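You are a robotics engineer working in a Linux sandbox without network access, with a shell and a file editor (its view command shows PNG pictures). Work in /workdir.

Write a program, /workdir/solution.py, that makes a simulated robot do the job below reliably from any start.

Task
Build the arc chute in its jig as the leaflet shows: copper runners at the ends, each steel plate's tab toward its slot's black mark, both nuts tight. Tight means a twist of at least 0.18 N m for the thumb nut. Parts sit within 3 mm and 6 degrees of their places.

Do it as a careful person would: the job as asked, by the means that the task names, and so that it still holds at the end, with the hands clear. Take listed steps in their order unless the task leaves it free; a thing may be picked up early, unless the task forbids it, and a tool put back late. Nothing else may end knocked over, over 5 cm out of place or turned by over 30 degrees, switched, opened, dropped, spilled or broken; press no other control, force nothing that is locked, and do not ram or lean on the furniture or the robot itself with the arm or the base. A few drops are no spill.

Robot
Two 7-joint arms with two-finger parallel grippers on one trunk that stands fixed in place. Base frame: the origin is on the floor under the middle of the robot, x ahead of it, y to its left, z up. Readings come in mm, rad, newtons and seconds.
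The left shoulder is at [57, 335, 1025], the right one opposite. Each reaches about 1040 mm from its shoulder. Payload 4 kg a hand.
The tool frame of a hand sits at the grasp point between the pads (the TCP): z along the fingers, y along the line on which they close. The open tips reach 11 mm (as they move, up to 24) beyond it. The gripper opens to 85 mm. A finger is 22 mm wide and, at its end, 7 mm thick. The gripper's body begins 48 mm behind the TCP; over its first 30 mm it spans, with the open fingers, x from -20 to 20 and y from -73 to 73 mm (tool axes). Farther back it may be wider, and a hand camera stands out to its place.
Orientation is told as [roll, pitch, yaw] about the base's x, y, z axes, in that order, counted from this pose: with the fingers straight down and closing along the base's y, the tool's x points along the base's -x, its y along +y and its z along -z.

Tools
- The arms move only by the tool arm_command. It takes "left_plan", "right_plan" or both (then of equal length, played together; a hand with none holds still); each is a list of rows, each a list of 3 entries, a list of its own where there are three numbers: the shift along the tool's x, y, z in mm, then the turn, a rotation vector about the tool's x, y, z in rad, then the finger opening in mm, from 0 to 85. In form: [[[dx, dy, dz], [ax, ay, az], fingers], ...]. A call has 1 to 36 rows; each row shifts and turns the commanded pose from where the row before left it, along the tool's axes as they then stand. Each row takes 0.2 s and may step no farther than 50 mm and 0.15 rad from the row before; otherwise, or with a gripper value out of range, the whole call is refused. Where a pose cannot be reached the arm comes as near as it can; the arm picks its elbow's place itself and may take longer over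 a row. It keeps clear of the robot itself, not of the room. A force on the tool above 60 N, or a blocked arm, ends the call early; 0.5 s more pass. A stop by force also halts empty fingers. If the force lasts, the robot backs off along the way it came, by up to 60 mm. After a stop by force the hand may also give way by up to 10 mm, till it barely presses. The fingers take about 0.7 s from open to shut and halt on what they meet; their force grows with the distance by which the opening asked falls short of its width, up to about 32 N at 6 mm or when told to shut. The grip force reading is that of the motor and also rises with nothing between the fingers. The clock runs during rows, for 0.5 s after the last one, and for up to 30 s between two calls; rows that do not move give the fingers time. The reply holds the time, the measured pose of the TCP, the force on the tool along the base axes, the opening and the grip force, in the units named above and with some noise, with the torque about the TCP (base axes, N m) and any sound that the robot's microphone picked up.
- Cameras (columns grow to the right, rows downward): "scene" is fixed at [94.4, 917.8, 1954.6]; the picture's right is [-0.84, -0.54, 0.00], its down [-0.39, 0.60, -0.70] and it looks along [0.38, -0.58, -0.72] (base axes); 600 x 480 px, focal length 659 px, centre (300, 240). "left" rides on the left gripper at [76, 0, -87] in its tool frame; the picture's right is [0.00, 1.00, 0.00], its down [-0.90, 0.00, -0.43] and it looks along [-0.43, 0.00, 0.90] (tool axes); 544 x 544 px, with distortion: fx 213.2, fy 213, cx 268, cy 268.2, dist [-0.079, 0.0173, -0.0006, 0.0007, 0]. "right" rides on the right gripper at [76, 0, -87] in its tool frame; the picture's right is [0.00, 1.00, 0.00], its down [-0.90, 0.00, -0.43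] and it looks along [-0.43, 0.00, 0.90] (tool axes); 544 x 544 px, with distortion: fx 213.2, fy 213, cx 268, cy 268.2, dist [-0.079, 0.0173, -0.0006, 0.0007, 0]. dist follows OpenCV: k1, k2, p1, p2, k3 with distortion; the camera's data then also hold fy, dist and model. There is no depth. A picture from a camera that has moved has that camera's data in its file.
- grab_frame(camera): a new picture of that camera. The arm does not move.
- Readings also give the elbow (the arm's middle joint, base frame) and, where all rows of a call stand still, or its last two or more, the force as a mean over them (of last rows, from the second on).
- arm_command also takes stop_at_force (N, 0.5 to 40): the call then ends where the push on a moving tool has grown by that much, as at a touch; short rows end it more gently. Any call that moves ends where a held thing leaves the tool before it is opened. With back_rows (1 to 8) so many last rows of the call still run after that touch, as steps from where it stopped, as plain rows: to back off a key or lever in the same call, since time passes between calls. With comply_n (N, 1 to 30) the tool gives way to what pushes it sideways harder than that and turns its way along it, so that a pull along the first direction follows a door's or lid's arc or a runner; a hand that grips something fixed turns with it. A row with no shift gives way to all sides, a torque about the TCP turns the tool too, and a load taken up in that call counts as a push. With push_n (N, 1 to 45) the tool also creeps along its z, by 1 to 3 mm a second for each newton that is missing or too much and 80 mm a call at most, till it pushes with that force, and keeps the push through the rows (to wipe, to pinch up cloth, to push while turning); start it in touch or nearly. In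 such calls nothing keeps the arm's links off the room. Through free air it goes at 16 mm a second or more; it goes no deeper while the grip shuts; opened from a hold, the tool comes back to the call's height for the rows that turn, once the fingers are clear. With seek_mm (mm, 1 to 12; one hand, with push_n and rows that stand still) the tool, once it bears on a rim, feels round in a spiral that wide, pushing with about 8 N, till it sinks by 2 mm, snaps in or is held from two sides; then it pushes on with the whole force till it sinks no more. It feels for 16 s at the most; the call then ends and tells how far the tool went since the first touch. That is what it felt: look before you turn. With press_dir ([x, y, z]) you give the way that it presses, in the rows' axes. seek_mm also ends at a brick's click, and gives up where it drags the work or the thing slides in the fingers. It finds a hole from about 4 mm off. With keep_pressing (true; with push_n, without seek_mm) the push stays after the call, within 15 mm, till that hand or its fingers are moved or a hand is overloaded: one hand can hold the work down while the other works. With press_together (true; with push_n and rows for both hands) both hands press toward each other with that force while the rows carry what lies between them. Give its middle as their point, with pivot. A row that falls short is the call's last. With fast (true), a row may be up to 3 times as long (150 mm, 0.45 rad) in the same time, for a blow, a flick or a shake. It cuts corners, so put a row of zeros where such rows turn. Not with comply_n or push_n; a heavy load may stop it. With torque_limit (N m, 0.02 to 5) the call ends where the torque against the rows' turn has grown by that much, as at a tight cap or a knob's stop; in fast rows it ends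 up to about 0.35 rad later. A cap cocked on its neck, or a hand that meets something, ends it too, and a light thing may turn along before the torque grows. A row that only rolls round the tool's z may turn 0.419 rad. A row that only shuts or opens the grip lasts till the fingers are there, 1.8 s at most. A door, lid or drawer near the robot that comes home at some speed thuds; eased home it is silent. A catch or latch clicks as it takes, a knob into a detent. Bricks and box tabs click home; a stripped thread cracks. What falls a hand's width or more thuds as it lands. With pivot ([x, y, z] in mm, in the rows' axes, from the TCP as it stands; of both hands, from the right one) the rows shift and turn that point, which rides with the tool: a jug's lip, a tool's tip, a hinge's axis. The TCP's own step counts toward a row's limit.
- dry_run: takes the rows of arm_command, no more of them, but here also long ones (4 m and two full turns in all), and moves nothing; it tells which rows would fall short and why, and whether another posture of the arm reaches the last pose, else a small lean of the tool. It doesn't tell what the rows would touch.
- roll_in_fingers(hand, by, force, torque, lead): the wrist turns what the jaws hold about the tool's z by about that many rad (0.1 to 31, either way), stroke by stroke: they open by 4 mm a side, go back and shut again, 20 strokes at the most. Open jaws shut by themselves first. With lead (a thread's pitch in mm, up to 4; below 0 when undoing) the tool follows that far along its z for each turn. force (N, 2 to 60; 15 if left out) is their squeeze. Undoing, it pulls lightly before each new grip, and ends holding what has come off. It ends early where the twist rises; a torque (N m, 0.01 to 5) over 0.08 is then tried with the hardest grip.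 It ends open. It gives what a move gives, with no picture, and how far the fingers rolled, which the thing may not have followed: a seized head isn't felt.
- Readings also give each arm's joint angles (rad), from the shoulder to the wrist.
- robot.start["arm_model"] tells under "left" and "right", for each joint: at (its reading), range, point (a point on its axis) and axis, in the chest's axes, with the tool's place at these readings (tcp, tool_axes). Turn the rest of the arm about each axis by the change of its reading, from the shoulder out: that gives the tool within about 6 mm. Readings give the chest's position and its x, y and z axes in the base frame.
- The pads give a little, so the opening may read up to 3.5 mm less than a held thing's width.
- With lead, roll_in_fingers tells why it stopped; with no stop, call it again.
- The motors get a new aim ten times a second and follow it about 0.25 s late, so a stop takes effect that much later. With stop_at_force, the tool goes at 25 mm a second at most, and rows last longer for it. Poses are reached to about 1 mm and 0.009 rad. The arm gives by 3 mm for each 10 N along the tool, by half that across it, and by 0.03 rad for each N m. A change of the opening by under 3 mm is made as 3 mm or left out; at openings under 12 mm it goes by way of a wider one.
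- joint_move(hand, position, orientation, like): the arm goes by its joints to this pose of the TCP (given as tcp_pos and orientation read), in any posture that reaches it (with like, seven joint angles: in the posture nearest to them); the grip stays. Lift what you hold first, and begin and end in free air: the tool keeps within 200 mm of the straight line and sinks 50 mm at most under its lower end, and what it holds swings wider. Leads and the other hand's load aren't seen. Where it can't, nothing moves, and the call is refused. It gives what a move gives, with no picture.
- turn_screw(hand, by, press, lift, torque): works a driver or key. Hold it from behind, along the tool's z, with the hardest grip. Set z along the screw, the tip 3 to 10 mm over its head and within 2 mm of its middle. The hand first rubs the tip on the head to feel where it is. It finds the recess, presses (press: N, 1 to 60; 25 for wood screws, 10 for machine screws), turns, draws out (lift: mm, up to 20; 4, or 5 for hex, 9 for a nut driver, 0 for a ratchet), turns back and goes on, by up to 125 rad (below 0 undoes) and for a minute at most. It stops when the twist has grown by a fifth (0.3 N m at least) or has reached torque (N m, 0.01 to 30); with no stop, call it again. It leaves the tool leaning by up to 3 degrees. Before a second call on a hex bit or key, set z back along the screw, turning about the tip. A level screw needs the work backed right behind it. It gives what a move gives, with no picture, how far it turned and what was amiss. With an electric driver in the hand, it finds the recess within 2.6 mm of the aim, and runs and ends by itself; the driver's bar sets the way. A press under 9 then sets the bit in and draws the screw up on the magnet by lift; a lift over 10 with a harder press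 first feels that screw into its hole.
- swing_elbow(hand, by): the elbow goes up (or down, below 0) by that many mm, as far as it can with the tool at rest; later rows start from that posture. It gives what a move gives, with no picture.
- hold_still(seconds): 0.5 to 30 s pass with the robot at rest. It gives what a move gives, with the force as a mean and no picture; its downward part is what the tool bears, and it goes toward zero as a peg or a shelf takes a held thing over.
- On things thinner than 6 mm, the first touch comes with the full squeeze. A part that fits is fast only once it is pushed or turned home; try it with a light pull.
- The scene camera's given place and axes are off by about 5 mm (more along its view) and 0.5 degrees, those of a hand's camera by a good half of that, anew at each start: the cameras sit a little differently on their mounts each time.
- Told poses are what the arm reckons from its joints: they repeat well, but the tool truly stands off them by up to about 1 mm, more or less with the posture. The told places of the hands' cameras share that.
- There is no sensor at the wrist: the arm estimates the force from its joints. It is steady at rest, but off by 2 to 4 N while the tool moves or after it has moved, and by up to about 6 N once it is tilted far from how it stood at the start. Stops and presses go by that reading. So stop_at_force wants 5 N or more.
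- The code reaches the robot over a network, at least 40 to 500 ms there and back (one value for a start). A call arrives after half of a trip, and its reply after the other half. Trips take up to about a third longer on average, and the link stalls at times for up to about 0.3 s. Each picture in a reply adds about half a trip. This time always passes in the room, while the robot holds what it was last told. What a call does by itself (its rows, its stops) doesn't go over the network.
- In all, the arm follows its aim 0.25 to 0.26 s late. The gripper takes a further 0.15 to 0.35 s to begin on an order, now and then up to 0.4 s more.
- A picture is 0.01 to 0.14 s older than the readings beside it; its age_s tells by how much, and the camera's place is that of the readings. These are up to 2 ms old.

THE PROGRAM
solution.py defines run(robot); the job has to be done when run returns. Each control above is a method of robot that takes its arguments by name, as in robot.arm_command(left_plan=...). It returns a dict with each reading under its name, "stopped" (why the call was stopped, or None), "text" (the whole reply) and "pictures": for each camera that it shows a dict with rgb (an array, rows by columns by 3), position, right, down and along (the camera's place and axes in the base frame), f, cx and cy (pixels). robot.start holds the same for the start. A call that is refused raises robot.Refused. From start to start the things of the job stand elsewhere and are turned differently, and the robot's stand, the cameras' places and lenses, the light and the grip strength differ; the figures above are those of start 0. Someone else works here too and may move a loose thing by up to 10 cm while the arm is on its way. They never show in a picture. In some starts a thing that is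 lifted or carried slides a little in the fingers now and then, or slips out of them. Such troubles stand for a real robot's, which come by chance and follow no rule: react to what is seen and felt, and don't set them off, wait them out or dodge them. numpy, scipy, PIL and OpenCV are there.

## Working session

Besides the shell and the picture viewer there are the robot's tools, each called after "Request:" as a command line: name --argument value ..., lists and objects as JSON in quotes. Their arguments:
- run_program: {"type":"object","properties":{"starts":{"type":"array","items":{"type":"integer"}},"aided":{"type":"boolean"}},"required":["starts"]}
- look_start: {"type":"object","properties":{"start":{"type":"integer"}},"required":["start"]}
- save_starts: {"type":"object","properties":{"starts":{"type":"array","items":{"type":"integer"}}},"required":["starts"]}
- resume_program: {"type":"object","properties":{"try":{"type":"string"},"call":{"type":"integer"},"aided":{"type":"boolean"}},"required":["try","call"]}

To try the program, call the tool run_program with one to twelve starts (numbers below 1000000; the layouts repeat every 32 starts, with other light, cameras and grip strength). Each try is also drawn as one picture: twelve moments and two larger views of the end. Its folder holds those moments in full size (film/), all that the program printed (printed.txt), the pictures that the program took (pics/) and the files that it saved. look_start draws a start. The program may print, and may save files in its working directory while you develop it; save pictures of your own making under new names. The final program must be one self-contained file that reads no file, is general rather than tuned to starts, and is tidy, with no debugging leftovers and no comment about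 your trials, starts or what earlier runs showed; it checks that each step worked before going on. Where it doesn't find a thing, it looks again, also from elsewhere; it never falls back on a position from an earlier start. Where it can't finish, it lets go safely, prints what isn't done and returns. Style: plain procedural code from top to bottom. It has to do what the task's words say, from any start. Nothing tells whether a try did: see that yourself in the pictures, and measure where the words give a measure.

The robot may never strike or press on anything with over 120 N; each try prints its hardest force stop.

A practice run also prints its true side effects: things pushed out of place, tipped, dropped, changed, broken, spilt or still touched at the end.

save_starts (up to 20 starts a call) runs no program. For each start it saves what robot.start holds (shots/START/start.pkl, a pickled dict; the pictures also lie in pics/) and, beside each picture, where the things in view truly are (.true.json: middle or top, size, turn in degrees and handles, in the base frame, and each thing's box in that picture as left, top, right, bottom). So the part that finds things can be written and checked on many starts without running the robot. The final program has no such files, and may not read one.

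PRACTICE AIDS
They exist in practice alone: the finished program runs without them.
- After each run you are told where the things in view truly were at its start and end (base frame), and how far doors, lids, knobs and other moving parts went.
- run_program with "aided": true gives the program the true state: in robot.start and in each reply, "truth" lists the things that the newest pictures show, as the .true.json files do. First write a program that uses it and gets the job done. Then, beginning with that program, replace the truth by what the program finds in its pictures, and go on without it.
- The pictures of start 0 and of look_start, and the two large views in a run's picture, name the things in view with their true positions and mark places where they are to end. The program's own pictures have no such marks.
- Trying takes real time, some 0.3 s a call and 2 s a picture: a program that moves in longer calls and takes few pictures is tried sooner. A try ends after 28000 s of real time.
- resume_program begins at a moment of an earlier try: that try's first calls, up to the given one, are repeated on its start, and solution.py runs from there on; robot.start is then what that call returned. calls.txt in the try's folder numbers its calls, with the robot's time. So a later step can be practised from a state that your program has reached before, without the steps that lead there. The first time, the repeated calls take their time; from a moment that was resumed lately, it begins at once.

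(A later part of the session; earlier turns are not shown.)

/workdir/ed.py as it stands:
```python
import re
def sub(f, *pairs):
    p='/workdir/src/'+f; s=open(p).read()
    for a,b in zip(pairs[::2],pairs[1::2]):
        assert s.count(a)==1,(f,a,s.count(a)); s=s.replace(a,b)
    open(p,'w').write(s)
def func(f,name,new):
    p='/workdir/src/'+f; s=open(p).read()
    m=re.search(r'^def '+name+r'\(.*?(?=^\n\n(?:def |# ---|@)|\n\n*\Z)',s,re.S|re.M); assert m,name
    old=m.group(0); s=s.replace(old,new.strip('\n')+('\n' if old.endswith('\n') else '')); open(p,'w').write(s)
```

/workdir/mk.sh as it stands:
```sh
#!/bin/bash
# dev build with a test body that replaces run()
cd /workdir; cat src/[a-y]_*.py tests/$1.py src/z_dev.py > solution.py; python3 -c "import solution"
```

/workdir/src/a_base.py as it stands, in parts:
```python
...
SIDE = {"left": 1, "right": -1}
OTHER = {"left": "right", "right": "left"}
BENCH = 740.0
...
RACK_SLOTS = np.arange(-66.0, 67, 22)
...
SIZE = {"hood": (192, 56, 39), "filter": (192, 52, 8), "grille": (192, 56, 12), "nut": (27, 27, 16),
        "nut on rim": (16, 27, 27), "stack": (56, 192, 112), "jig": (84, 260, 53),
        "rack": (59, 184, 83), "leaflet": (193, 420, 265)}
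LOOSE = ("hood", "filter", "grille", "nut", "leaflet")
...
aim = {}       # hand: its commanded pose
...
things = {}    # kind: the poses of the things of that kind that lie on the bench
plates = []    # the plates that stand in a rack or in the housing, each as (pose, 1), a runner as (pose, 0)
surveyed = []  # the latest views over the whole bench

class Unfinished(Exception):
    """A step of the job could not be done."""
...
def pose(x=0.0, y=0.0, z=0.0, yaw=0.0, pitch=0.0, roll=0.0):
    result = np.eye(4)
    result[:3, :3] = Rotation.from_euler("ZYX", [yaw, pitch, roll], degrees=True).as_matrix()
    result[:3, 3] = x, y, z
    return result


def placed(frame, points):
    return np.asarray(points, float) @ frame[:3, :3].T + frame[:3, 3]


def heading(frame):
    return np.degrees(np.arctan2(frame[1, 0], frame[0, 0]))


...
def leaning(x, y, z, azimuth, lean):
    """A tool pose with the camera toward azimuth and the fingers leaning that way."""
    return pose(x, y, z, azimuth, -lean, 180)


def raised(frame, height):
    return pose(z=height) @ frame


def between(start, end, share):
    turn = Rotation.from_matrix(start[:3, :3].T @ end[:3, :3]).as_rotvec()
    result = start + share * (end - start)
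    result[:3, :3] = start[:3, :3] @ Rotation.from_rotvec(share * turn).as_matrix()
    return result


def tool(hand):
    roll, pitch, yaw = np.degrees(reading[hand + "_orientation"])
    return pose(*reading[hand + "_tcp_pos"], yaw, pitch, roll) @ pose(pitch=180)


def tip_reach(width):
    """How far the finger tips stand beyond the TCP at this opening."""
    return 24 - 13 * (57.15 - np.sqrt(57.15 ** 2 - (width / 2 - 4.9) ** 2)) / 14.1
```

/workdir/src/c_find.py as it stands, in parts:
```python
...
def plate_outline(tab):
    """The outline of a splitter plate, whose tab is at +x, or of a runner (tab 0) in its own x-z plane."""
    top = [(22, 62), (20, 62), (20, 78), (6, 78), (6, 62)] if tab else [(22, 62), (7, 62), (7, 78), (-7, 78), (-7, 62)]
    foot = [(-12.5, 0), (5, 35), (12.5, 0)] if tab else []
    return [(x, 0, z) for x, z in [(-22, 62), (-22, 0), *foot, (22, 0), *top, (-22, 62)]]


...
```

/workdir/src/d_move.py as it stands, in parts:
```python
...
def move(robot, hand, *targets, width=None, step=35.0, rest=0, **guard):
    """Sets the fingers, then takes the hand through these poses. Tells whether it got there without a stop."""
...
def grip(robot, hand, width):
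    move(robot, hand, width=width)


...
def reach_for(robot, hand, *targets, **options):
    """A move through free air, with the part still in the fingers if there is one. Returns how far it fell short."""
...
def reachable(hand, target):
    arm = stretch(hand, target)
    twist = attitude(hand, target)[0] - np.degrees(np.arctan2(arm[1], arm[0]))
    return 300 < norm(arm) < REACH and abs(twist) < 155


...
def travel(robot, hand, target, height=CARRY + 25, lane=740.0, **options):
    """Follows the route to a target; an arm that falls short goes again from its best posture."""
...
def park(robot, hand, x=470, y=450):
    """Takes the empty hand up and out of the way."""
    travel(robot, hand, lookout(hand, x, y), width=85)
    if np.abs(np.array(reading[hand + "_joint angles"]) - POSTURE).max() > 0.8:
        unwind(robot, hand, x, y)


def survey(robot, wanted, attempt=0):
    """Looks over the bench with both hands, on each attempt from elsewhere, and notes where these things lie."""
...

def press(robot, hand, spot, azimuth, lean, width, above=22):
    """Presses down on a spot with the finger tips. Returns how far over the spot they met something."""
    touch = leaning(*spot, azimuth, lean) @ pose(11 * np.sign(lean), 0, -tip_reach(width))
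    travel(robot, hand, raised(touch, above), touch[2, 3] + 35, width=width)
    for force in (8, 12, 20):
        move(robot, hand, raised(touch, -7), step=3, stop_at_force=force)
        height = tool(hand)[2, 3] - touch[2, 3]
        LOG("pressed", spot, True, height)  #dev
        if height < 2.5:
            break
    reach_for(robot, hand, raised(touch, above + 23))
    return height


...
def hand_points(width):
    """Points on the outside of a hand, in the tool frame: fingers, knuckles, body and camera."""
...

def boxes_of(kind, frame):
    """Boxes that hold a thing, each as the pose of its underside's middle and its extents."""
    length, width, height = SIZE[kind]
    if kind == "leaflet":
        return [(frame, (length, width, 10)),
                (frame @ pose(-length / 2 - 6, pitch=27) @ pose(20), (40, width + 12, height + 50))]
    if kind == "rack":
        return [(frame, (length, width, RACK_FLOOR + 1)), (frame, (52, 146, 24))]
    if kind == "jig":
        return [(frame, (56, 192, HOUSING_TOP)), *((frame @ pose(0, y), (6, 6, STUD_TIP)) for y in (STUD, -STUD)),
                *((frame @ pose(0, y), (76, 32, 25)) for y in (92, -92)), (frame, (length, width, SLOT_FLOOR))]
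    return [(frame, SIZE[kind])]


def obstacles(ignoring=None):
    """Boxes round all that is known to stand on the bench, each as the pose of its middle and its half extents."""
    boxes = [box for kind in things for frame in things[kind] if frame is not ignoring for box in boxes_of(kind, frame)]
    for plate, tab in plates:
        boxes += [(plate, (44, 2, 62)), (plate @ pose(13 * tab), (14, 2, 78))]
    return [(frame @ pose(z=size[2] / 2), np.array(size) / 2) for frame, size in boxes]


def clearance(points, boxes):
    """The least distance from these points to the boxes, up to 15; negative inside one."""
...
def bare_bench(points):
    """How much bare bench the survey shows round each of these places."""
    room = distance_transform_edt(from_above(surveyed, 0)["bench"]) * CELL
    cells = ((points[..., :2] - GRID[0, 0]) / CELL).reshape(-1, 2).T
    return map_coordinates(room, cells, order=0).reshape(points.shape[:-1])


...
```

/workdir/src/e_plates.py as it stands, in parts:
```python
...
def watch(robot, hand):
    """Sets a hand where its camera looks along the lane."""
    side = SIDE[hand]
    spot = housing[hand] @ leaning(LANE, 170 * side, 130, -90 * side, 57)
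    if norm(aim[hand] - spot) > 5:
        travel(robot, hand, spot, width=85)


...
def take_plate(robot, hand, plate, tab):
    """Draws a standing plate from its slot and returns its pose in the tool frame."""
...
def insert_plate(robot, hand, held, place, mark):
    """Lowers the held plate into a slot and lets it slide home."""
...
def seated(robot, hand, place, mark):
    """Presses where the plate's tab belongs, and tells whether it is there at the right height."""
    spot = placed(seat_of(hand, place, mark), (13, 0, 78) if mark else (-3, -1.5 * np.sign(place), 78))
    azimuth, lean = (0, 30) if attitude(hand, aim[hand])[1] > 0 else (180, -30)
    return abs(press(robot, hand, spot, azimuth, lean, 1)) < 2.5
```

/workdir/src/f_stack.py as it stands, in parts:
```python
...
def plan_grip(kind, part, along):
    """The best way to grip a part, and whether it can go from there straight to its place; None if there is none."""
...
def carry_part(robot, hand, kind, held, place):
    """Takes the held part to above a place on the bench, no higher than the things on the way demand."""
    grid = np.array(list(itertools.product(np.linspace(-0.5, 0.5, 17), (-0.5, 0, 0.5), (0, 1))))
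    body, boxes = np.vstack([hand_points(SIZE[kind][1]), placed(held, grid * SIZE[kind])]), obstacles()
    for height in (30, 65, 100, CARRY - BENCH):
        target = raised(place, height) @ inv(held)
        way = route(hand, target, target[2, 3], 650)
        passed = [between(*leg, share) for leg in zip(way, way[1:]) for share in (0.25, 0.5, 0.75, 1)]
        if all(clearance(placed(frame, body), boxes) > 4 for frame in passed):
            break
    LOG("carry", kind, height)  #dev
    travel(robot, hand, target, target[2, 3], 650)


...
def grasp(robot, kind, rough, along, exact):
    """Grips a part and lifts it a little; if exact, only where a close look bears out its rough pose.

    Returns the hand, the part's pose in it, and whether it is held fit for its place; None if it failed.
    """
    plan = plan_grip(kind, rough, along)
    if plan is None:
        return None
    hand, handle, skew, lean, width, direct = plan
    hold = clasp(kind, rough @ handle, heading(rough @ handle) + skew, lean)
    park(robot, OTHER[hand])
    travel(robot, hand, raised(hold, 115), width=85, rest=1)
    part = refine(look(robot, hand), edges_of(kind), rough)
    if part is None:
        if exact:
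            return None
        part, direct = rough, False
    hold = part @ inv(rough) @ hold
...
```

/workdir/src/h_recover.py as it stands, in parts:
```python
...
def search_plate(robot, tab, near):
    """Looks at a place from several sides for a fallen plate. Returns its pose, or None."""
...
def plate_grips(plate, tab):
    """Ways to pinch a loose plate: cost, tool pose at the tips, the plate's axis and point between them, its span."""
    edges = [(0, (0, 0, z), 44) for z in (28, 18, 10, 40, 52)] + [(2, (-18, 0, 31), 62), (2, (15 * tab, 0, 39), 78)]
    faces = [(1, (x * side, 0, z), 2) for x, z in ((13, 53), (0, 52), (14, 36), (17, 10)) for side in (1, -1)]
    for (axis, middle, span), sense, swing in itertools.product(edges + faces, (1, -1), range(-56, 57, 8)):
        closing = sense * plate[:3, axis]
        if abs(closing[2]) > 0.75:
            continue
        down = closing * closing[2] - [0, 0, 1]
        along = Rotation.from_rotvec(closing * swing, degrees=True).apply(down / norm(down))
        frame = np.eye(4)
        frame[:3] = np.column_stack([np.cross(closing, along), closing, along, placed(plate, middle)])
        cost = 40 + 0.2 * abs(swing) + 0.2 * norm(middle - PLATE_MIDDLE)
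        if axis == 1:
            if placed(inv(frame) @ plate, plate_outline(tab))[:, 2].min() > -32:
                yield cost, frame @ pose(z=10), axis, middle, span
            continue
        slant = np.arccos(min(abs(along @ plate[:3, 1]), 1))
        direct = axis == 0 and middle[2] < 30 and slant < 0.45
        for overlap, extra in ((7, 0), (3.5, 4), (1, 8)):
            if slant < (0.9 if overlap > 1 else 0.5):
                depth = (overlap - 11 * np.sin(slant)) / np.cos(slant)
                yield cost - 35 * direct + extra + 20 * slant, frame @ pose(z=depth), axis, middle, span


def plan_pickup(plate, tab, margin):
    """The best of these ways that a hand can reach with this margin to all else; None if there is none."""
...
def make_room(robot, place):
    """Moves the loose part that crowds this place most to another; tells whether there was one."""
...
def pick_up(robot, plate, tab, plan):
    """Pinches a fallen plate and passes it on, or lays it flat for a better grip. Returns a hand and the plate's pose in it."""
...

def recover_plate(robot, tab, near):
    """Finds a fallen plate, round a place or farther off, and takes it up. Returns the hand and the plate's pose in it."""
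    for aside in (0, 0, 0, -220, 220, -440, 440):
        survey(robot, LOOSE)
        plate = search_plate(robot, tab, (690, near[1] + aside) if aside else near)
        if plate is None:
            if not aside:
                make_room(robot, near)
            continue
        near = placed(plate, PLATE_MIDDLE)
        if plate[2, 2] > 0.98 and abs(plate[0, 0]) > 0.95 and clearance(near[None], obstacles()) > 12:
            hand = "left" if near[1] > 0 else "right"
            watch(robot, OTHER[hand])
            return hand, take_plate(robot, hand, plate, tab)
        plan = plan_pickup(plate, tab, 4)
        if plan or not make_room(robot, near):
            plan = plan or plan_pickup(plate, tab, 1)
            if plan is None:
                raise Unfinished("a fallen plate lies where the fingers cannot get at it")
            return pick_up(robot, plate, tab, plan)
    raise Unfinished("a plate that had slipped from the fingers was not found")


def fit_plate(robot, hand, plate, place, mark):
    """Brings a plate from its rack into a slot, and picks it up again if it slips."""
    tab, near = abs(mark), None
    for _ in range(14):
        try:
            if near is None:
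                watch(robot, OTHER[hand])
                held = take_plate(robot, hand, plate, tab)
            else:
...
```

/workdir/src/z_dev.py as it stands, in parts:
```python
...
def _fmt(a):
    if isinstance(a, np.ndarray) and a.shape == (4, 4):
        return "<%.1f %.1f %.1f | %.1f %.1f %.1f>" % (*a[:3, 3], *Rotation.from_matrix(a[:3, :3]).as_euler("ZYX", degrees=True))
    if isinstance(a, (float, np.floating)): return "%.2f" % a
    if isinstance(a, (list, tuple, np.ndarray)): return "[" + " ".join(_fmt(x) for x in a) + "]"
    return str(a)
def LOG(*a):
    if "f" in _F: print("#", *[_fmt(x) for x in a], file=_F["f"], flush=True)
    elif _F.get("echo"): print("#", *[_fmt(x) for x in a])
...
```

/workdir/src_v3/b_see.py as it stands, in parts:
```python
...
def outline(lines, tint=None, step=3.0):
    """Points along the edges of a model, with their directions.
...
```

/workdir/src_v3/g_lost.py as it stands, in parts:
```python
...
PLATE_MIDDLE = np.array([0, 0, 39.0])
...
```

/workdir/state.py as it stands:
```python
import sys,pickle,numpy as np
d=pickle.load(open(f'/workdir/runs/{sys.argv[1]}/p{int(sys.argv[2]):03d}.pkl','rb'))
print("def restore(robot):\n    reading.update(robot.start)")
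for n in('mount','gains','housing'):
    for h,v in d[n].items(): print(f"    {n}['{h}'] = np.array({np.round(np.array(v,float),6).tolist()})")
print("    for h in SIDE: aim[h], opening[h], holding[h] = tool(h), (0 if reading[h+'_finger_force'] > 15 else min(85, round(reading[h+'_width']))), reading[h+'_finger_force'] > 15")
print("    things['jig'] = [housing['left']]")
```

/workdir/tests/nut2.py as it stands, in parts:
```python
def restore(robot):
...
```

```bash
cd /workdir; cp -r src src_v4; cat tests/pin.py | cut -c1-200; grep -n "^34[0-9] \|^35[0-9] " -A3 runs/032_start101/log.txt | cut -c1-200 | head -70; ls runs/032_start101 | head; head -3 runs/032_start101/calls.txt | cut -c1-200
```

```text
def restore(robot):
    reading.update(robot.start)
    mount['left'] = np.array([[-0.001917, -0.899927, -0.436122, 76.188846], [1.000022, -0.002112, 8e-05, 1.146073], [-0.001017, -0.43611, 0.899951, -82.837371], [0.0, 0.0, 0.0, 1.0]])
    mount['right'] = np.array([[0.000895, -0.898344, -0.43934, 74.34936], [1.00001, 0.000656, 0.000732, -0.299052], [-0.000388, -0.439331, 0.898347, -84.494141], [0.0, 0.0, 0.0, 1.0]])
    gains['left'] = np.array([0.913462, 0.9375, 0.925926])
    gains['right'] = np.array([0.88785, 0.867052, 0.857143])
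    housing['left'] = np.array([[1.0, -5.9e-05, 0.0, 725.423338], [5.9e-05, 1.0, 0.0, -49.780017], [0.0, 0.0, 1.0, 740.0], [0.0, 0.0, 0.0, 1.0]])
    housing['right'] = np.array([[0.999999, 0.001361, 0.0, 725.190159], [-0.001361, 0.999999, 0.0, -50.079532], [0.0, 0.0, 1.0, 740.0], [0.0, 0.0, 0.0, 1.0]])
    for h in SIDE: aim[h], opening[h] = tool(h), (0 if reading[h+'_finger_force'] > 15 else min(85, round(reading[h+'_width'])))
    things['jig'] = [housing['left']]
def flat_find(robot, hand, plate, tab):
    mid = placed(plate, PLATE_MIDDLE)
    travel(robot, hand, leaning(mid[0] - 10, mid[1], 840, 0, 20), width=85, rest=1)
    flat = pose(mid[0], mid[1], BENCH + 2, 0)
    line = placed(inv(flat) @ plate, plate_outline(tab)) * [1, 1, 0]
    got = refine(look(robot, hand), [outline([line])], flat, (24, 14, 8, 4, 2))
    return plate if got is None else got @ inv(flat) @ plate
def run(robot):
    restore(robot); hand = "left"
    plate = pose(674.8, 232.8, 741, -63.9, 0, -90) @ pose(*-PLATE_MIDDLE)
    moved = False
    for z, w, swing, ask in [(52, 51, -4, 0), (52, 51, -4, 42), (52, 51, 0, 0), (52, 51, -4, 0), (52, 51, 4, 0), (-1, 76, -4, 0), (-1, 76, 4, 0), (-1, 76, -4, 60), (-1, 76, 0, 0), (-2, 85, -4, 0), (-2
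        plate = flat_find(robot, hand, plate, 1)
        mid = {-1: (-18, 0, 31), -2: (15, 0, 39)}.get(z, (0, 0, z))
        az = wrapped(heading(plate) + (90 if z > 0 else 180), 180)
        tips = leaning(*placed(plate, mid)[:2], BENCH + 11 * np.sin(np.radians(swing)), az, swing)
        hold = tips @ pose(z=-tip_reach(w))
        travel(robot, hand, hold @ pose(z=-30), 830, width=w)
        move(robot, hand, hold @ pose(z=-5), step=5)
        move(robot, hand, hold @ pose(z=5), step=1.5, stop_at_force=6)
        t = tool(hand)[2, 3]
        grip(robot, hand, ask)
        a = reading[hand + "_width"], reading[hand + "_finger_force"], reading[hand + "_ft_force"][2], tool(hand)[2, 3]
        down = tool(hand); held = inv(down) @ plate
        move(robot, hand, raised(aim[hand], 20), step=10, rest=2)
        b = reading[hand + "_width"], reading[hand + "_finger_force"], reading["stopped"] and reading["stopped"][28:60]
        print(z, w, swing, ask, _fmt(t), _fmt(a), _fmt(b))
        if b[0] > 43 and b[1] > 8 and not moved:
            moved = True
            new = pose(630, 300, 741, -90, 0, -90) @ pose(*-PLATE_MIDDLE)
            travel(robot, hand, raised(new @ inv(held), 20), 830); down = new @ inv(held); plate = new
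        move(robot, hand, raised(down, 0.5), step=4)
        grip(robot, hand, w)
        move(robot, hand, raised(aim[hand], 30))
445:340 t774 r stack>bring>bring>grip <726.5 -8.6 903.5 | 89.8 -34.7 -179.9> w 69.6 F [-0.8, -1.8, -3.2] Tz -0.12 J0.0,1.2,-0.8,0.7,0.2,1.2,1.2  
446:341 t775 r stack>bring>bring>reach_for <725.7 -8.4 953.0 | 89.8 -34.7 -179.9> w 69.6 F [0.1, 0.2, -2.8] Tz -0.03 J0.0,1.2,-0.8,0.6,0.2,1.3,1.2  
447:342 t778 r stack>press>travel>reach_for <725.2 -3.0 909.4 | 90.1 -35.2 179.6> w 48.0 F [-1.4, -0.7, -0.4] Tz -0.07 J0.0,1.2,-0.8,0.7,0.2,1.2,1.2  
448:343 t781 r stack>press <725.2 -3.3 868.0 | 90.1 -35.2 179.6> w 47.7 F [-2.4, -0.5, -2.5] Tz -0.07 J0.0,1.2,-0.8,0.7,0.2,1.1,1.3  
449-# pressed [724.99 -0.28 852.00] True -7.49
450:344 t782 r stack>press>reach_for <724.9 -3.6 930.5 | 89.6 -34.9 -179.6> w 47.7 F [0.6, 0.5, -2.0] Tz 0.06 J0.0,1.2,-0.8,0.6,0.1,1.3,1.2  
451:345 t785 l stack>bring>bring>take>survey>park>travel>reach_for <510.4 269.4 1079.8 | -0.0 -25.0 180.0> w 85.2 F [-2.0, -1.1, 0.9] Tz 0.02 J-0.2,0.1,-0.4,1.8,0.1,0.9,-0.3  
452:346 t790 r stack>bring>bring>take>survey>park>travel>reach_for <511.0 -271.3 1080.4 | 0.2 -25.2 180.0> w 85.2 F [-1.6, -0.4, -2.4] Tz -0.02 J-0.2,0.1,-0.4,1.8,0.1,0.9,-0.3  
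453:347 t791 r stack>bring>bring>take>survey>park>travel>reach_for <510.3 -269.5 1079.7 | 0.2 -25.2 180.0> w 85.2 F [-0.9, 0.1, -2.0] Tz 0.06 J-0.1,0.1,-0.4,1.8,0.1,0.9,-0.3  
454:348 PIC p038 left stack>bring>bring>take>survey
455:349 PIC p039 right stack>bring>bring>take>survey
456-# find grille <652.5 -2.5 740.0 | -90.0 0.0 0.0> 0.54
457-# find nut <670.0 350.0 740.0 | 0.0 0.0 0.0> 1.00
458-# find nut <717.5 -440.0 740.0 | 0.0 0.0 0.0> 1.00
--
461:350 t812 l stack>bring>bring>take>survey>park>travel>reach_for <510.3 269.8 1079.9 | -0.0 -25.0 180.0> w 85.2 F [-1.5, -1.6, -0.5] Tz 0.11 J-0.2,0.1,-0.4,1.8,0.1,0.9,-0.3  
462:351 t813 r stack>bring>bring>take>survey>park>travel>reach_for <510.0 -270.6 1079.6 | 0.1 -24.8 -179.7> w 85.2 F [-1.3, 0.7, -1.5] Tz 0.03 J-0.2,0.1,-0.4,1.8,0.1,0.9,-0.2  
463:352 PIC p040 left stack>bring>bring>take>survey
464:353 PIC p041 right stack>bring>bring>take>survey
465-# find grille <655.0 -2.5 740.0 | -90.0 0.0 0.0> 0.54
466-# find nut <670.0 350.0 740.0 | 0.0 0.0 0.0> 1.00
467-# find nut <717.5 -440.0 740.0 | 0.0 0.0 0.0> 1.00
--
470:354 t835 l stack>bring>bring>take>survey>park>travel>reach_for <620.0 420.9 1080.4 | -0.0 -25.0 180.0> w 85.2 F [-1.4, -1.7, -0.6] Tz 0.12 J-0.4,0.3,-0.3,1.4,0.0,0.9,0.2  
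471:355 t838 r stack>bring>bring>take>survey>park>travel>reach_for <619.9 -420.4 1080.4 | -0.1 -24.7 179.7> w 85.2 F [-1.8, 1.2, -1.7] Tz -0.09 J-0.4,0.3,-0.2,1.4,0.0,0.9,0.2  
472:356 PIC p042 left stack>bring>bring>take>survey
473:357 PIC p043 right stack>bring>bring>take>survey
474-# find grille <655.0 -2.5 740.0 | -90.0 0.0 0.0> 0.56
475-# find nut <670.0 350.0 740.0 | 0.0 0.0 0.0> 1.00
476-# find nut <717.5 -440.0 740.0 | 0.0 0.0 0.0> 1.00
--
479:358 t860 l stack>bring>bring>take>survey>park>travel>reach_for <640.7 179.3 1079.9 | 0.1 -24.9 -179.8> w 85.2 F [-3.1, -1.9, 0.1] Tz 0.15 J0.2,0.4,-0.2,1.3,0.3,1.0,-0.5  
480:359 t864 r stack>bring>bring>take>survey>park>travel>reach_for <640.0 -180.7 1079.6 | -0.3 -25.0 -179.8> w 85.2 F [-0.9, 0.5, -2.1] Tz -0.04 J0.2,0.4,-0.3,1.3,0.3,1.0,-0.5  
481-360 PIC p044 left stack>bring>bring>take>survey
482-361 PIC p045 right stack>bring>bring>take>survey
483-# find grille <655.0 -2.5 740.0 | -90.0 0.0 0.0> 0.54
calls.txt
film
film.png
log.txt
p000.pkl
p001.pkl
p002.pkl
p003.pkl
p004.pkl
p005.pkl
1 1.3 s arm_command
2 10.2 s joint_move
3 11.0 s arm_command
```

```bash
cd /workdir; cat >> src/d_move.py <<'EOF'
def drag(robot, spot, body, ignoring=None):
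    """Presses on a spot of a thing that the fingers cannot get round, and slides it toward the bare bench.

    body holds points on the thing's outside. Tells whether there was a way to do so.
    """
    boxes, shares = obstacles(ignoring), np.linspace(0, 1, 9)
    shifts = np.array([placed(pose(yaw=yaw), (length, 0, 0)) for yaw in range(0, 360, 15) for length in (60, 100)])
    openness = np.minimum(bare_bench(body + shifts[:, None]), 30).mean(axis=1)
    for shift in shifts[np.argsort(-openness)]:
        if min(clearance(body + share * shift, boxes) for share in shares) < min(clearance(body, boxes), 3) - 2:
            continue
        for lean, azimuth, hand in itertools.product((10, 25, 40), range(-180, 180, 30), SIDE):
            way = [pose(*share * shift) @ touching(spot, azimuth, lean, 12) for share in shares]
            if all(reachable(hand, frame) and clearance(placed(frame, hand_points(12)), boxes) > 3
                   for frame in (raised(way[0], 100), raised(way[0], 40), *way)):
                LOG("NOTE drag", spot, shift, hand, azimuth, lean)  #dev
                park(robot, OTHER[hand])
                travel(robot, hand, raised(way[0], 25), width=12)
                move(robot, hand, raised(way[0], -4), step=3, stop_at_force=8)
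                move(robot, hand, pose(*shift) @ aim[hand], step=4, push_n=10, press_dir=(-tool(hand)[2, :3]).tolist())
                reach_for(robot, hand, raised(aim[hand], 50), step=15)
                return True
    return False


EOF
python3 - <<'EOF'
from ed import *
sub('d_move.py','''def press(robot, hand, spot, azimuth, lean, width, above=22):
    """Presses down on a spot with the finger tips. Returns how far over the spot they met something."""
    touch = leaning(*spot, azimuth, lean) @ pose(11 * np.sign(lean), 0, -tip_reach(width))
''','''def touching(spot, azimuth, lean, width):
    """The tool pose that sets the lowest edge of the finger tips on a spot."""
    return leaning(*spot, azimuth, lean) @ pose(11 * np.sign(lean), 0, -tip_reach(width))


def press(robot, hand, spot, azimuth, lean, width, above=22):
    """Presses down on a spot with the finger tips. Returns how far over the spot they met something."""
    touch = touching(spot, azimuth, lean, width)
''')
EOF
tail -c 1500 src/d_move.py | head -20
python3 state.py 032_start101 39 > tests/x.py; cat >> tests/x.py <<'EOF'
def run(robot):
    restore(robot); things["stack"] = things["jig"]
    survey(robot, ("rack", *LOOSE))
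    rough = things["grille"][0]
    body = placed(rough, np.array(list(itertools.product(np.linspace(-0.5, 0.5, 17), (-0.5, 0, 0.5), (0.2, 1)))) * SIZE["grille"])
    print(drag(robot, placed(rough, (0, 0, 12)), body, rough))
    survey(robot, LOOSE)
    print(things["grille"])
EOF
./mk.sh x
```

```text
s on a spot of a thing that the fingers cannot get round, and slides it toward the bare bench.

    body holds points on the thing's outside. Tells whether there was a way to do so.
    """
    boxes, shares = obstacles(ignoring), np.linspace(0, 1, 9)
    shifts = np.array([placed(pose(yaw=yaw), (length, 0, 0)) for yaw in range(0, 360, 15) for length in (60, 100)])
    openness = np.minimum(bare_bench(body + shifts[:, None]), 30).mean(axis=1)
    for shift in shifts[np.argsort(-openness)]:
        if min(clearance(body + share * shift, boxes) for share in shares) < min(clearance(body, boxes), 3) - 2:
            continue
        for lean, azimuth, hand in itertools.product((10, 25, 40), range(-180, 180, 30), SIDE):
            way = [pose(*share * shift) @ touching(spot, azimuth, lean, 12) for share in shares]
            if all(reachable(hand, frame) and clearance(placed(frame, hand_points(12)), boxes) > 3
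                   for frame in (raised(way[0], 100), raised(way[0], 40), *way)):
                LOG("NOTE drag", spot, shift, hand, azimuth, lean)  #dev
                park(robot, OTHER[hand])
                travel(robot, hand, raised(way[0], 25), width=12)
                move(robot, hand, raised(way[0], -4), step=3, stop_at_force=8)
                move(robot, hand, pose(*shift) @ aim[hand], step=4, push_n=10, press_dir=(-tool(hand)[2, :3]).tolist())
                reach_for(robot, hand, raised(aim[hand], 50), step=15)
```

Request:
resume_program --try "032_start101" --call 349 --aided true

```text
start 101: the program ran to its end; ended at 830 s after 14 calls; force stops 0; side effects: none; picture: runs/033_start101/film.png
truly, at the start (base frame, mm): arc runner middle [750.0, 345.0, 784.0], turned -90.0 degrees; splitter plate middle [750.0, 323.0, 784.0], turned -90.0 degrees; splitter plate middle [750.0, 301.0, 784.0], turned -90.0 degrees; splitter plate middle [750.0, 281.0, 784.0], turned -90.0 degrees; splitter plate middle [750.0, 259.0, 784.0], turned -90.0 degrees; splitter plate middle [750.0, 237.0, 784.0], turned -90.0 degrees; splitter plate middle [750.0, 215.0, 784.0], turned -90.0 degrees; splitter plate middle [750.0, -213.0, 784.0], turned -90.0 degrees; splitter plate middle [750.0, -235.0, 784.0], turned -90.0 degrees; splitter plate middle [750.0, -257.0, 784.0], turned -90.0 degrees; splitter plate middle [750.0, -281.0, 784.0], turned -90.0 degrees; splitter plate middle [750.0, -301.0, 784.0], turned -90.0 degrees; splitter plate middle [750.0, -325.0, 784.0], turned -90.0 degrees; arc runner middle [750.0, -345.0, 784.0], turned -90.0 degrees; chute hood middle [593.0, 238.0, 759.0], turned 32.0 degrees; flame filter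 middle [551.0, -320.0, 744.0], turned -77.0 degrees
truly, at the end (base frame, mm): chute hood middle [725.0, -1.0, 812.0], turned -90.0 degrees; flame filter middle [725.0, 1.0, 836.0], turned 90.0 degrees; vent grille middle [653.0, -3.0, 746.0], turned 90.0 degrees; thumb nut middle [673.0, 351.0, 748.0], turned 84.0 degrees; thumb nut middle [721.0, -439.0, 748.0], turned 21.0 degrees
True
[array([[ 2.22044605e-16,  1.00000000e+00,  0.00000000e+00,
         6.55000000e+02],
       [-1.00000000e+00,  2.22044605e-16, -0.00000000e+00,
        -2.50000000e+00],
       [-0.00000000e+00,  0.00000000e+00,  1.00000000e+00,
         7.40000000e+02],
       [ 0.00000000e+00,  0.00000000e+00,  0.00000000e+00,
         1.00000000e+00]])]
```

```bash
cd /workdir; cut -c1-260 runs/033_start101/log.txt
```

```text
1 t793 l survey>park>travel>reach_for <510.5 270.0 1079.9 | -0.0 -25.0 180.0> w 85.2 F [-1.4, -1.5, -0.5] Tz 0.11 J-0.2,0.1,-0.4,1.8,0.1,0.9,-0.3  
2 t794 r survey>park>travel>reach_for <510.6 -270.5 1080.6 | -0.2 -24.6 180.0> w 85.2 F [-1.3, 2.1, -1.3] Tz -0.15 J-0.1,0.1,-0.4,1.8,0.1,0.9,-0.3  
3 PIC p000 left survey
4 PIC p001 right survey
# find rack <750.0 -280.0 740.0 | 0.0 0.0 0.0> 0.98
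# find rack <750.0 280.0 740.0 | 0.0 0.0 0.0> 0.97
# find grille <655.0 -2.5 740.0 | -90.0 0.0 0.0> 0.54
# find nut <670.0 350.0 740.0 | 0.0 0.0 0.0> 1.00
# find nut <717.5 -440.0 740.0 | 0.0 0.0 0.0> 1.00
# find leaflet <932.5 -27.5 740.0 | 9.0 0.0 0.0> 0.82
# NOTE drag [655.00 -2.50 752.00] [-100.00 0.00 0.00] left 0 10
5 t804 r drag>park>travel>reach_for <469.6 -450.9 1079.9 | -0.1 -24.8 180.0> w 85.2 F [-2.1, 1.6, -1.8] Tz -0.1 J-0.5,0.0,-0.1,1.8,-0.2,0.9,0.5  
6 t810 l drag>travel>reach_for <661.8 -1.5 802.6 | 0.2 -9.9 -179.7> w 12.0 F [-1.2, -1.1, -1.0] Tz -0.01 J0.4,1.0,-0.3,1.0,0.4,1.0,-0.8  
7 t813 l drag <662.7 -2.3 777.8 | 0.2 -9.9 -179.8> w 12.0 F [-4.9, 0.2, 5.3] Tz 0.15 J0.4,1.1,-0.3,1.0,0.4,1.0,-0.8  
8 t819 l drag <570.1 -2.8 766.0 | -0.0 -11.1 179.6> w 12.0 F [7.7, -1.2, 7.8] Tz 0.06 J0.5,0.9,-0.2,1.4,0.5,0.7,-1.0  
9 t821 l drag>reach_for <562.4 -2.7 805.3 | -0.2 -9.9 179.9> w 12.0 F [-0.8, -0.9, 0.7] Tz 0.14 J0.5,0.9,-0.3,1.4,0.4,0.8,-0.9  
10 t822 l drag>reach_for <567.1 -2.4 811.7 | 0.2 -10.9 179.9> w 12.0 F [-3.1, -2.0, -0.7] Tz 0.14 J0.5,0.8,-0.3,1.4,0.4,0.8,-0.9  
11 t827 l survey>park>travel>reach_for <509.5 269.9 1078.7 | 0.2 -24.6 179.9> w 85.2 F [-1.5, 0.4, -0.9] Tz -0.17 J-0.1,0.1,-0.3,1.8,0.1,0.9,-0.3  
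12 t830 r survey>park>travel>reach_for <509.9 -269.7 1080.3 | -0.1 -24.8 179.9> w 85.2 F [-1.0, 0.7, -3.5] Tz -0.01 J-0.1,0.1,-0.3,1.8,0.1,0.9,-0.3  
13 PIC p002 left survey
14 PIC p003 right survey
# find grille <655.0 -2.5 740.0 | -90.0 0.0 0.0> 0.55
# find nut <672.5 347.5 740.0 | 0.0 0.0 0.0> 1.00
# find nut <717.5 -440.0 740.0 | 0.0 0.0 0.0> 1.00
# find leaflet <932.5 -25.0 740.0 | 9.0 0.0 0.0> 0.81
```

```bash
cd /workdir; python3 - <<'EOF'
from ed import *
func('d_move.py','drag','''
def rake(robot, body, ignoring=None):
    """Pushes a thing that the fingers cannot get round toward the bare bench. Tells whether there was a way.

    body holds points on the thing's outside.
    """
    middle, sides, yaw = cv2.minAreaRect(np.float32(body[:, :2]))
    boxes, shares, pushes = obstacles(ignoring), np.linspace(0, 1, 9), []
    for quarter, slant, length in itertools.product(range(4), (0, 18, -18, 35, -35), (60, 100)):
        edge = pose(*middle, BENCH, yaw + 90 * quarter) @ pose(sides[quarter % 2] / 2)
        pushes.append((edge, min(0.45 * sides[1 - quarter % 2], 24), placed(pose(yaw=heading(edge) + slant), (-length, 0, 0))))
    openness = np.minimum(bare_bench(np.array([body + shift for _, _, shift in pushes])), 30).mean(axis=1)
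    for edge, width, shift in (pushes[k] for k in np.argsort(-openness)):
        if min(clearance(body + share * shift, boxes) for share in shares) < min(clearance(body, boxes), 3) - 2:
            continue
        for lean, hand in itertools.product((5, -5, 15, -15, 25, 35), SIDE):
            gap = 7 + (body[:, 2].max() - BENCH) * np.tan(np.radians(abs(lean) + 5))
            start = touching(placed(edge, (gap, 0, 0)), heading(edge) + 180 * (lean < 0), lean, width)
            way = [raised(start, 100), raised(start, 45), *(pose(*share * shift) @ start for share in shares)]
            if all(reachable(hand, frame) and clearance(placed(frame, hand_points(round(width))), boxes) > 3 for frame in way):
                LOG("NOTE rake", edge, shift, hand, lean, width)  #dev
                park(robot, OTHER[hand])
                travel(robot, hand, way[1], width=width)
                move(robot, hand, raised(start, -4), step=3, stop_at_force=8)
                met = pose(*placed(start, (0, 0, 0)) * 0 - gap * edge[:3, 0]) @ aim[hand]
                move(robot, hand, met, pose(*shift) @ met, step=4, push_n=5, press_dir=(-tool(hand)[2, :3]).tolist())
                reach_for(robot, hand, pose(*(8 * edge[:3, 0])) @ raised(aim[hand], 8), pose(*gap * edge[:3, 0]) @ raised(aim[hand], 60), step=15)
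                return True
    return False
''')
sub('d_move.py','met = pose(*placed(start, (0, 0, 0)) * 0 - gap * edge[:3, 0]) @ aim[hand]','met = pose(*-gap * edge[:3, 0]) @ aim[hand]',
 'reach_for(robot, hand, pose(*(8 * edge[:3, 0])) @ raised(aim[hand], 8), pose(*gap * edge[:3, 0]) @ raised(aim[hand], 60), step=15)',
 'reach_for(robot, hand, pose(*gap * edge[:3, 0]) @ raised(aim[hand], 60), step=15)')
s=open('tests/x.py').read().replace('drag(robot, placed(rough, (0, 0, 12)), body, rough)','rake(robot, body, rough)').replace('print(things["grille"])','print(_fmt(things["grille"]), _fmt(plan_grip("grille", things["grille"][0], 0)))')
open('tests/x.py','w').write(s)
EOF
./mk.sh x
```

```text
(no output)
```

Request:
resume_program --try "032_start101" --call 349 --aided true

```text
start 101: the program ran to its end; ended at 805 s after 8 calls; force stops 0; side effects: none; picture: runs/034_start101/film.png
truly, at the start (base frame, mm): arc runner middle [750.0, 345.0, 784.0], turned -90.0 degrees; splitter plate middle [750.0, 323.0, 784.0], turned -90.0 degrees; splitter plate middle [750.0, 301.0, 784.0], turned -90.0 degrees; splitter plate middle [750.0, 281.0, 784.0], turned -90.0 degrees; splitter plate middle [750.0, 259.0, 784.0], turned -90.0 degrees; splitter plate middle [750.0, 237.0, 784.0], turned -90.0 degrees; splitter plate middle [750.0, 215.0, 784.0], turned -90.0 degrees; splitter plate middle [750.0, -213.0, 784.0], turned -90.0 degrees; splitter plate middle [750.0, -235.0, 784.0], turned -90.0 degrees; splitter plate middle [750.0, -257.0, 784.0], turned -90.0 degrees; splitter plate middle [750.0, -281.0, 784.0], turned -90.0 degrees; splitter plate middle [750.0, -301.0, 784.0], turned -90.0 degrees; splitter plate middle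 [750.0, -325.0, 784.0], turned -90.0 degrees; arc runner middle [750.0, -345.0, 784.0], turned -90.0 degrees; chute hood middle [593.0, 238.0, 759.0], turned 32.0 degrees; flame filter middle [551.0, -320.0, 744.0], turned -77.0 degrees
truly, at the end (base frame, mm): chute hood middle [725.0, -1.0, 812.0], turned -90.0 degrees; flame filter middle [725.0, 1.0, 836.0], turned 90.0 degrees; vent grille middle [653.0, -3.0, 746.0], turned 90.0 degrees; thumb nut middle [673.0, 351.0, 748.0], turned 84.0 degrees; thumb nut middle [721.0, -439.0, 748.0], turned 21.0 degrees
False
[<652.5 -2.5 740.0 | -90.0 0.0 0.0>] None
```

```bash
cd /workdir; grep -v "find\|PIC" runs/034_start101/log.txt | cut -c1-200
```

```text
1 t793 l survey>park>travel>reach_for <510.4 270.1 1079.9 | -0.0 -25.0 180.0> w 85.2 F [-1.4, -1.5, -0.5] Tz 0.11 J-0.2,0.1,-0.4,1.8,0.1,0.9,-0.3  
2 t794 r survey>park>travel>reach_for <510.6 -270.6 1080.1 | -0.2 -24.6 180.0> w 85.2 F [-1.1, 1.5, -1.5] Tz -0.08 J-0.1,0.1,-0.4,1.8,0.1,0.9,-0.3  
5 t804 l survey>park>travel>reach_for <510.4 270.0 1079.9 | -0.0 -25.0 180.0> w 85.2 F [-1.3, -1.6, -0.4] Tz 0.11 J-0.2,0.1,-0.4,1.8,0.1,0.9,-0.3  
6 t805 r survey>park>travel>reach_for <509.5 -270.0 1079.9 | -0.2 -24.7 180.0> w 85.2 F [-1.0, 1.2, -2.7] Tz -0.06 J-0.1,0.1,-0.4,1.8,0.1,0.9,-0.3  
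# plan grille <652.5 -2.5 740.0 | -90.0 0.0 0.0> inf None
```

```bash
cd /workdir; python3 - <<'EOF'
from ed import *
func('d_move.py','rake','''
def rake(robot, body, ignoring=None):
    """Pushes a thing that the fingers cannot get round toward the bare bench. Tells whether there was a way.

    body holds points on the thing's outside.
    """
    middle, sides, yaw = cv2.minAreaRect(np.float32(body[:, :2]))
    own = [(pose(*middle, BENCH, yaw), np.array([*np.array(sides) / 2, body[:, 2].max() - BENCH]))]
    boxes, shares, fingers = obstacles(ignoring), np.linspace(0, 1, 9), hand_points(10)
    pushes = [(placed(pose(*middle, BENCH, yaw + 90 * side), (sides[side % 2] / 2, 0, 0)),
               placed(pose(yaw=yaw + 90 * side + slant), (-length, 0, 0)))
              for side in range(4) for slant in (0, 18, -18, 35, -35) for length in (60, 100)]
    openness = np.minimum(bare_bench(np.array([body + shift for _, shift in pushes])), 30).mean(axis=1)
    for edge, shift in (pushes[k] for k in np.argsort(-openness)):
        if min(clearance(body + share * shift, boxes) for share in shares) < min(clearance(body, boxes), 3) - 2:
            continue
        for lean, gap, azimuth, hand in itertools.product((20, 30, 40), (18, 30), range(-180, 180, 30), SIDE):
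            start, end = (touching(spot, azimuth, lean, 10) for spot in (edge - gap * shift / norm(shift), edge + shift))
            way = [raised(start, 100), raised(start, 45), *(between(start, end, share) for share in shares), raised(end, 60)]
            if (all(reachable(hand, frame) and clearance(placed(frame, fingers), boxes) > 3 for frame in way)
                    and clearance(placed(start, fingers), own) > 4):
                LOG("NOTE rake", edge, shift, hand, azimuth, lean, gap)  #dev
                park(robot, OTHER[hand])
                travel(robot, hand, way[1], width=10)
                move(robot, hand, raised(start, -4), step=3, stop_at_force=8)
                move(robot, hand, end @ inv(start) @ aim[hand], step=4, push_n=5, press_dir=(-start[2, :3]).tolist())
                reach_for(robot, hand, pose(*-0.1 * shift) @ way[-1], step=15)
                return True
    return False
''')
EOF
./mk.sh x
```

```text
(no output)
```

Request:
resume_program --try "032_start101" --call 349 --aided true

```text
start 101: the program ran to its end; ended at 836 s after 15 calls; force stops 0; side effects: none; picture: runs/035_start101/film.png
truly, at the start (base frame, mm): arc runner middle [750.0, 345.0, 784.0], turned -90.0 degrees; splitter plate middle [750.0, 323.0, 784.0], turned -90.0 degrees; splitter plate middle [750.0, 301.0, 784.0], turned -90.0 degrees; splitter plate middle [750.0, 281.0, 784.0], turned -90.0 degrees; splitter plate middle [750.0, 259.0, 784.0], turned -90.0 degrees; splitter plate middle [750.0, 237.0, 784.0], turned -90.0 degrees; splitter plate middle [750.0, 215.0, 784.0], turned -90.0 degrees; splitter plate middle [750.0, -213.0, 784.0], turned -90.0 degrees; splitter plate middle [750.0, -235.0, 784.0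], turned -90.0 degrees; splitter plate middle [750.0, -257.0, 784.0], turned -90.0 degrees; splitter plate middle [750.0, -281.0, 784.0], turned -90.0 degrees; splitter plate middle [750.0, -301.0, 784.0], turned -90.0 degrees; splitter plate middle [750.0, -325.0, 784.0], turned -90.0 degrees; arc runner middle [750.0, -345.0, 784.0], turned -90.0 degrees; chute hood middle [593.0, 238.0, 759.0], turned 32.0 degrees; flame filter middle [551.0, -320.0, 744.0], turned -77.0 degrees
truly, at the end (base frame, mm): chute hood middle [725.0, -1.0, 812.0], turned -90.0 degrees; flame filter middle [725.0, 1.0, 836.0], turned 90.0 degrees; vent grille middle [653.0, 106.0, 746.0], turned 80.0 degrees; thumb nut middle [673.0, 351.0, 748.0], turned 84.0 degrees; thumb nut middle [721.0, -439.0, 748.0], turned 21.0 degrees
True
[<652.5 105.0 740.0 | 81.0 0.0 0.0>] [left <50.0 0.0 0.0 | 180.0 0.0 0.0> 0 35 78.00 False]
```

```bash
cd /workdir; grep -v "find\|PIC" runs/035_start101/log.txt | cut -c1-200
```

```text
1 t793 l survey>park>travel>reach_for <510.4 270.1 1079.9 | -0.0 -25.0 180.0> w 85.2 F [-1.4, -1.5, -0.5] Tz 0.11 J-0.2,0.1,-0.4,1.8,0.1,0.9,-0.3  
2 t794 r survey>park>travel>reach_for <510.6 -270.6 1080.1 | -0.2 -24.6 180.0> w 85.2 F [-1.1, 1.5, -1.5] Tz -0.08 J-0.1,0.1,-0.4,1.8,0.1,0.9,-0.3  
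# NOTE rake [652.50 -98.50 740.00] [-30.90 95.11 0.00] left 0 40 30
5 t807 r rake>park>travel>reach_for <469.7 -450.3 1080.0 | -0.1 -24.8 180.0> w 85.2 F [-1.3, 0.2, -1.6] Tz 0.1 J-0.5,0.0,-0.1,1.8,-0.2,0.9,0.5  
6 t813 l rake>travel>reach_for <655.9 -126.8 810.6 | 0.1 -40.1 -179.7> w 9.9 F [-1.6, -2.9, 0.8] Tz 0.29 J0.8,1.0,-0.1,1.2,1.0,0.7,-1.6  
7 t817 l rake <654.3 -127.0 765.5 | 0.1 -39.9 -179.7> w 9.9 F [-3.3, -1.8, 2.6] Tz 0.23 J0.8,1.1,-0.0,1.2,1.1,0.6,-1.7  STOP stopped in row 17 (left hand): the force on the tool changed by as much as 
8 t824 l rake <615.6 -5.1 765.4 | 0.4 -40.2 179.5> w 10.5 F [-1.3, -7.1, 5.5] Tz 0.26 J1.0,1.0,0.4,1.7,1.5,0.1,-2.3  
9 t826 l rake>reach_for <617.6 -9.1 821.1 | -0.4 -39.6 -179.3> w 9.9 F [-1.8, -1.6, -1.8] Tz 0.09 J0.9,0.8,0.2,1.7,1.2,0.4,-1.9  
10 t827 l rake>reach_for <617.5 -11.9 824.0 | -0.2 -40.0 -179.6> w 9.9 F [-0.2, -1.4, 0.8] Tz 0.1 J0.9,0.8,0.2,1.7,1.2,0.4,-1.9  
11 t832 l survey>park>travel>reach_for <510.2 271.3 1078.7 | 0.0 -24.9 179.8> w 85.2 F [-3.0, -1.7, -2.3] Tz 0.12 J-0.1,0.1,-0.3,1.8,0.1,0.9,-0.2  
12 t833 l survey>park>travel>reach_for <509.7 270.1 1079.4 | 0.0 -24.9 179.8> w 85.2 F [-1.5, -1.3, -1.6] Tz 0.07 J-0.1,0.1,-0.3,1.8,0.1,0.9,-0.2  
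13 t836 r survey>park>travel>reach_for <510.4 -269.6 1079.8 | -0.1 -24.7 180.0> w 85.2 F [-1.9, -1.2, -1.8] Tz 0.17 J-0.1,0.1,-0.3,1.8,0.1,0.9,-0.3  
# plan grille <652.5 105.0 740.0 | 81.0 0.0 0.0> 51.62 [left <50.0 0.0 0.0 | 180.0 0.0 0.0> 0 35 78.00 False]
```

```bash
cd /workdir; grep -n "near" src/c_find.py; python3 - <<'EOF'
from ed import *
sub('d_move.py','''    boxes, shares, fingers = obstacles(ignoring), np.linspace(0, 1, 9), hand_points(10)
''','''    body = np.maximum(body, [-np.inf, -np.inf, BENCH + 3])
    boxes, shares, fingers = obstacles(ignoring), np.linspace(0, 1, 9), hand_points(10)
''','''def boxes_of(kind, frame):''','''def hull(kind):
    """Points on the outside of a part, in its own frame."""
    return np.array(list(itertools.product(np.linspace(-0.5, 0.5, 17), (-0.5, 0, 0.5), (0, 1)))) * SIZE[kind]


def boxes_of(kind, frame):''')
sub('f_stack.py','''    grid = np.array(list(itertools.product(np.linspace(-0.5, 0.5, 17), (-0.5, 0, 0.5), (0, 1))))
    body, boxes = np.vstack([hand_points(SIZE[kind][1]), placed(held, grid * SIZE[kind])]), obstacles()
''','''    body, boxes = np.vstack([hand_points(SIZE[kind][1]), placed(held, hull(kind))]), obstacles()
''','''    if plan is None:
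        return None
    hand, handle''','''    if plan is None:
        rake(robot, placed(rough, hull(kind)), rough)
        return None
    hand, handle''')
sub('h_recover.py','''[(2, (-18, 0, 31), 62), (2, (15 * tab, 0, 39), 78)]''','''[(2, (-20, 0, 31), 62)]''')
func('h_recover.py','recover_plate','''
def recover_plate(robot, tab, near):
    """Finds a fallen plate, round a place or farther off, and takes it up. Returns the hand and the plate's pose in it."""
    misses = 0
    for _ in range(12):
        aside = (0, 0, 0, -220, 220, -440, 440)[misses % 7]
        survey(robot, LOOSE)
        plate = search_plate(robot, tab, (690, near[1] + aside) if aside else near)
        if plate is None:
            misses += 1
            if not aside:
                make_room(robot, near)
            continue
        near, misses = placed(plate, PLATE_MIDDLE), 0
        if plate[2, 2] > 0.98 and abs(plate[0, 0]) > 0.95 and clearance(near[None], obstacles()) > 12:
            hand = "left" if near[1] > 0 else "right"
            watch(robot, OTHER[hand])
            return hand, take_plate(robot, hand, plate, tab)
        plan = plan_pickup(plate, tab, 4)
        if plan is None and make_room(robot, near):
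            continue
        plan = plan or plan_pickup(plate, tab, 1)
        stubborn = sum(norm(near - place) < 12 for place in pinched) > 1
        if (plan is None or stubborn) and rake(robot, placed(plate, outline([plate_outline(tab)], step=7.0)[0])):
            continue
        if plan is None:
            raise Unfinished("a fallen plate lies where the fingers cannot get at it")
        pinched.append(near)
        return pick_up(robot, plate, tab, plan)
    raise Unfinished("a plate that had slipped from the fingers was not found")
''')
sub('a_base.py','''surveyed = []''','''pinched = []   # where the fingers have gone for a fallen plate
surveyed = []''')
EOF
python3 state.py 032_start104 17 > tests/x.py; grep -n "stock\|marks" runs/032_start104/log.txt | cut -c1-200; sed -n 1,40p runs/032_start104/log.txt | grep -n "fit_plate" | cut -c1-150 | head -20; cat tests/sab.py tests/short.py | head -50
```

```text
52:    """Maps of the bench at this height, one for each kind of colour, each cell from the nearest camera."""
54:    rgb, nearest = np.zeros(points.shape, np.float32), np.full(GRID.shape[:2], np.inf)
57:        better = in_sight(view, local) & (norm(local, axis=2) < nearest)
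58:        rgb[better], nearest[better] = sampled(view["rgb"], pixels(view, local[better])), norm(local[better], axis=1)
59:    return {kind: cells & (nearest < np.inf) for kind, cells in kinds(rgb).items()} | {"seen": nearest < np.inf}
74:def find(views, kind, count=1, near=None):
75:    """Rough poses of the best matches for a kind of thing; near limits the search to round a place."""
87:    if near is not None:
88:        best *= norm(GRID - near[:2, 3], axis=2) < 140
105:    """The exact pose of a thing that lies level near a rough pose, or None if it isn't there."""
169:    near, far = colour_at(view, placed(jig, np.dstack([x, y, np.full(x.shape, HOUSING_TOP)]))).sum(axis=2).T
170:    LOG("marks", near / far)  #dev
171:    if np.any(np.minimum(near, far) > 0.75 * np.maximum(near, far)):
173:    return [0, *np.sign(near - far).astype(int), 0]
36:# stock left <748.5 280.5 740.0 | -0.2 0.0 0.0> <724.8 0.5 740.0 | -0.0 0.0 0.0> [1 1 1 1 1 1 0]
37:# marks [3.55 0.33 3.89 0.32 3.48 0.29 3.81 0.25 4.13 0.20 4.26 0.17]
55:# stock right <748.8 -280.0 740.0 | 0.1 0.0 0.0> <725.2 0.4 740.0 | 0.1 0.0 0.0> [0 1 1 1 1 1 1]
56:# marks [4.70 0.21 4.75 0.21 4.57 0.27 3.99 0.24 3.73 0.26 3.94 0.26]
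_fit = fit_plate
_rng = []
def fit_plate(robot, hand, plate, place, mark):
    if not _rng: _rng.append(np.random.default_rng(int(robot.start["pictures"]["scene"]["rgb"].sum()) + SEED))
    r = _rng[0]
    _F["drop"] = None if r.random() > CHANCE else r.uniform(25, 130) if r.random() < 0.6 else r.uniform(100, 350)
    _fit(robot, hand, plate, place, mark)
    _F["drop"] = None
def stack(robot, kind): pass
def start_nut(robot, along): pass
def tighten(robot, hand): pass
SEED, CHANCE = 0, 0.45
def run(robot):
    reading.update(robot.start)
    print(reading["text"][-900:])
    for h in SIDE: print(h, reading[h + "_joint angles"], [r for r in robot.start.get("arm_model", {}).get(h, {}).get("range", [])])
    print([k for k in reading])
```

```bash
cd /workdir; cat >> tests/x.py <<'EOF'
def run(robot):
    restore(robot)
    things["rack"] = [pose(748.5, 280.5, 740), pose(748.8, -280, 740)]
    plates[:] = [(things["rack"][0] @ pose(0, y, 5), int(y < 60)) for y in RACK_SLOTS] + [(things["rack"][1] @ pose(0, y, 5), 1) for y in RACK_SLOTS[1:]]
    for _ in range(3):
        try:
            hand, held = recover_plate(robot, 0, np.array([700, -150, 741.]))
            break
        except Lost as l:
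            print("lost"); grip(robot, l.args[0], 85)
    insert_plate(robot, hand, held, -65, 0)
    grip(robot, hand, 6); reach_for(robot, hand, raised(aim[hand], 32)); print(seated(robot, hand, -65, 0))
EOF
./mk.sh x
```

```text
(no output)
```

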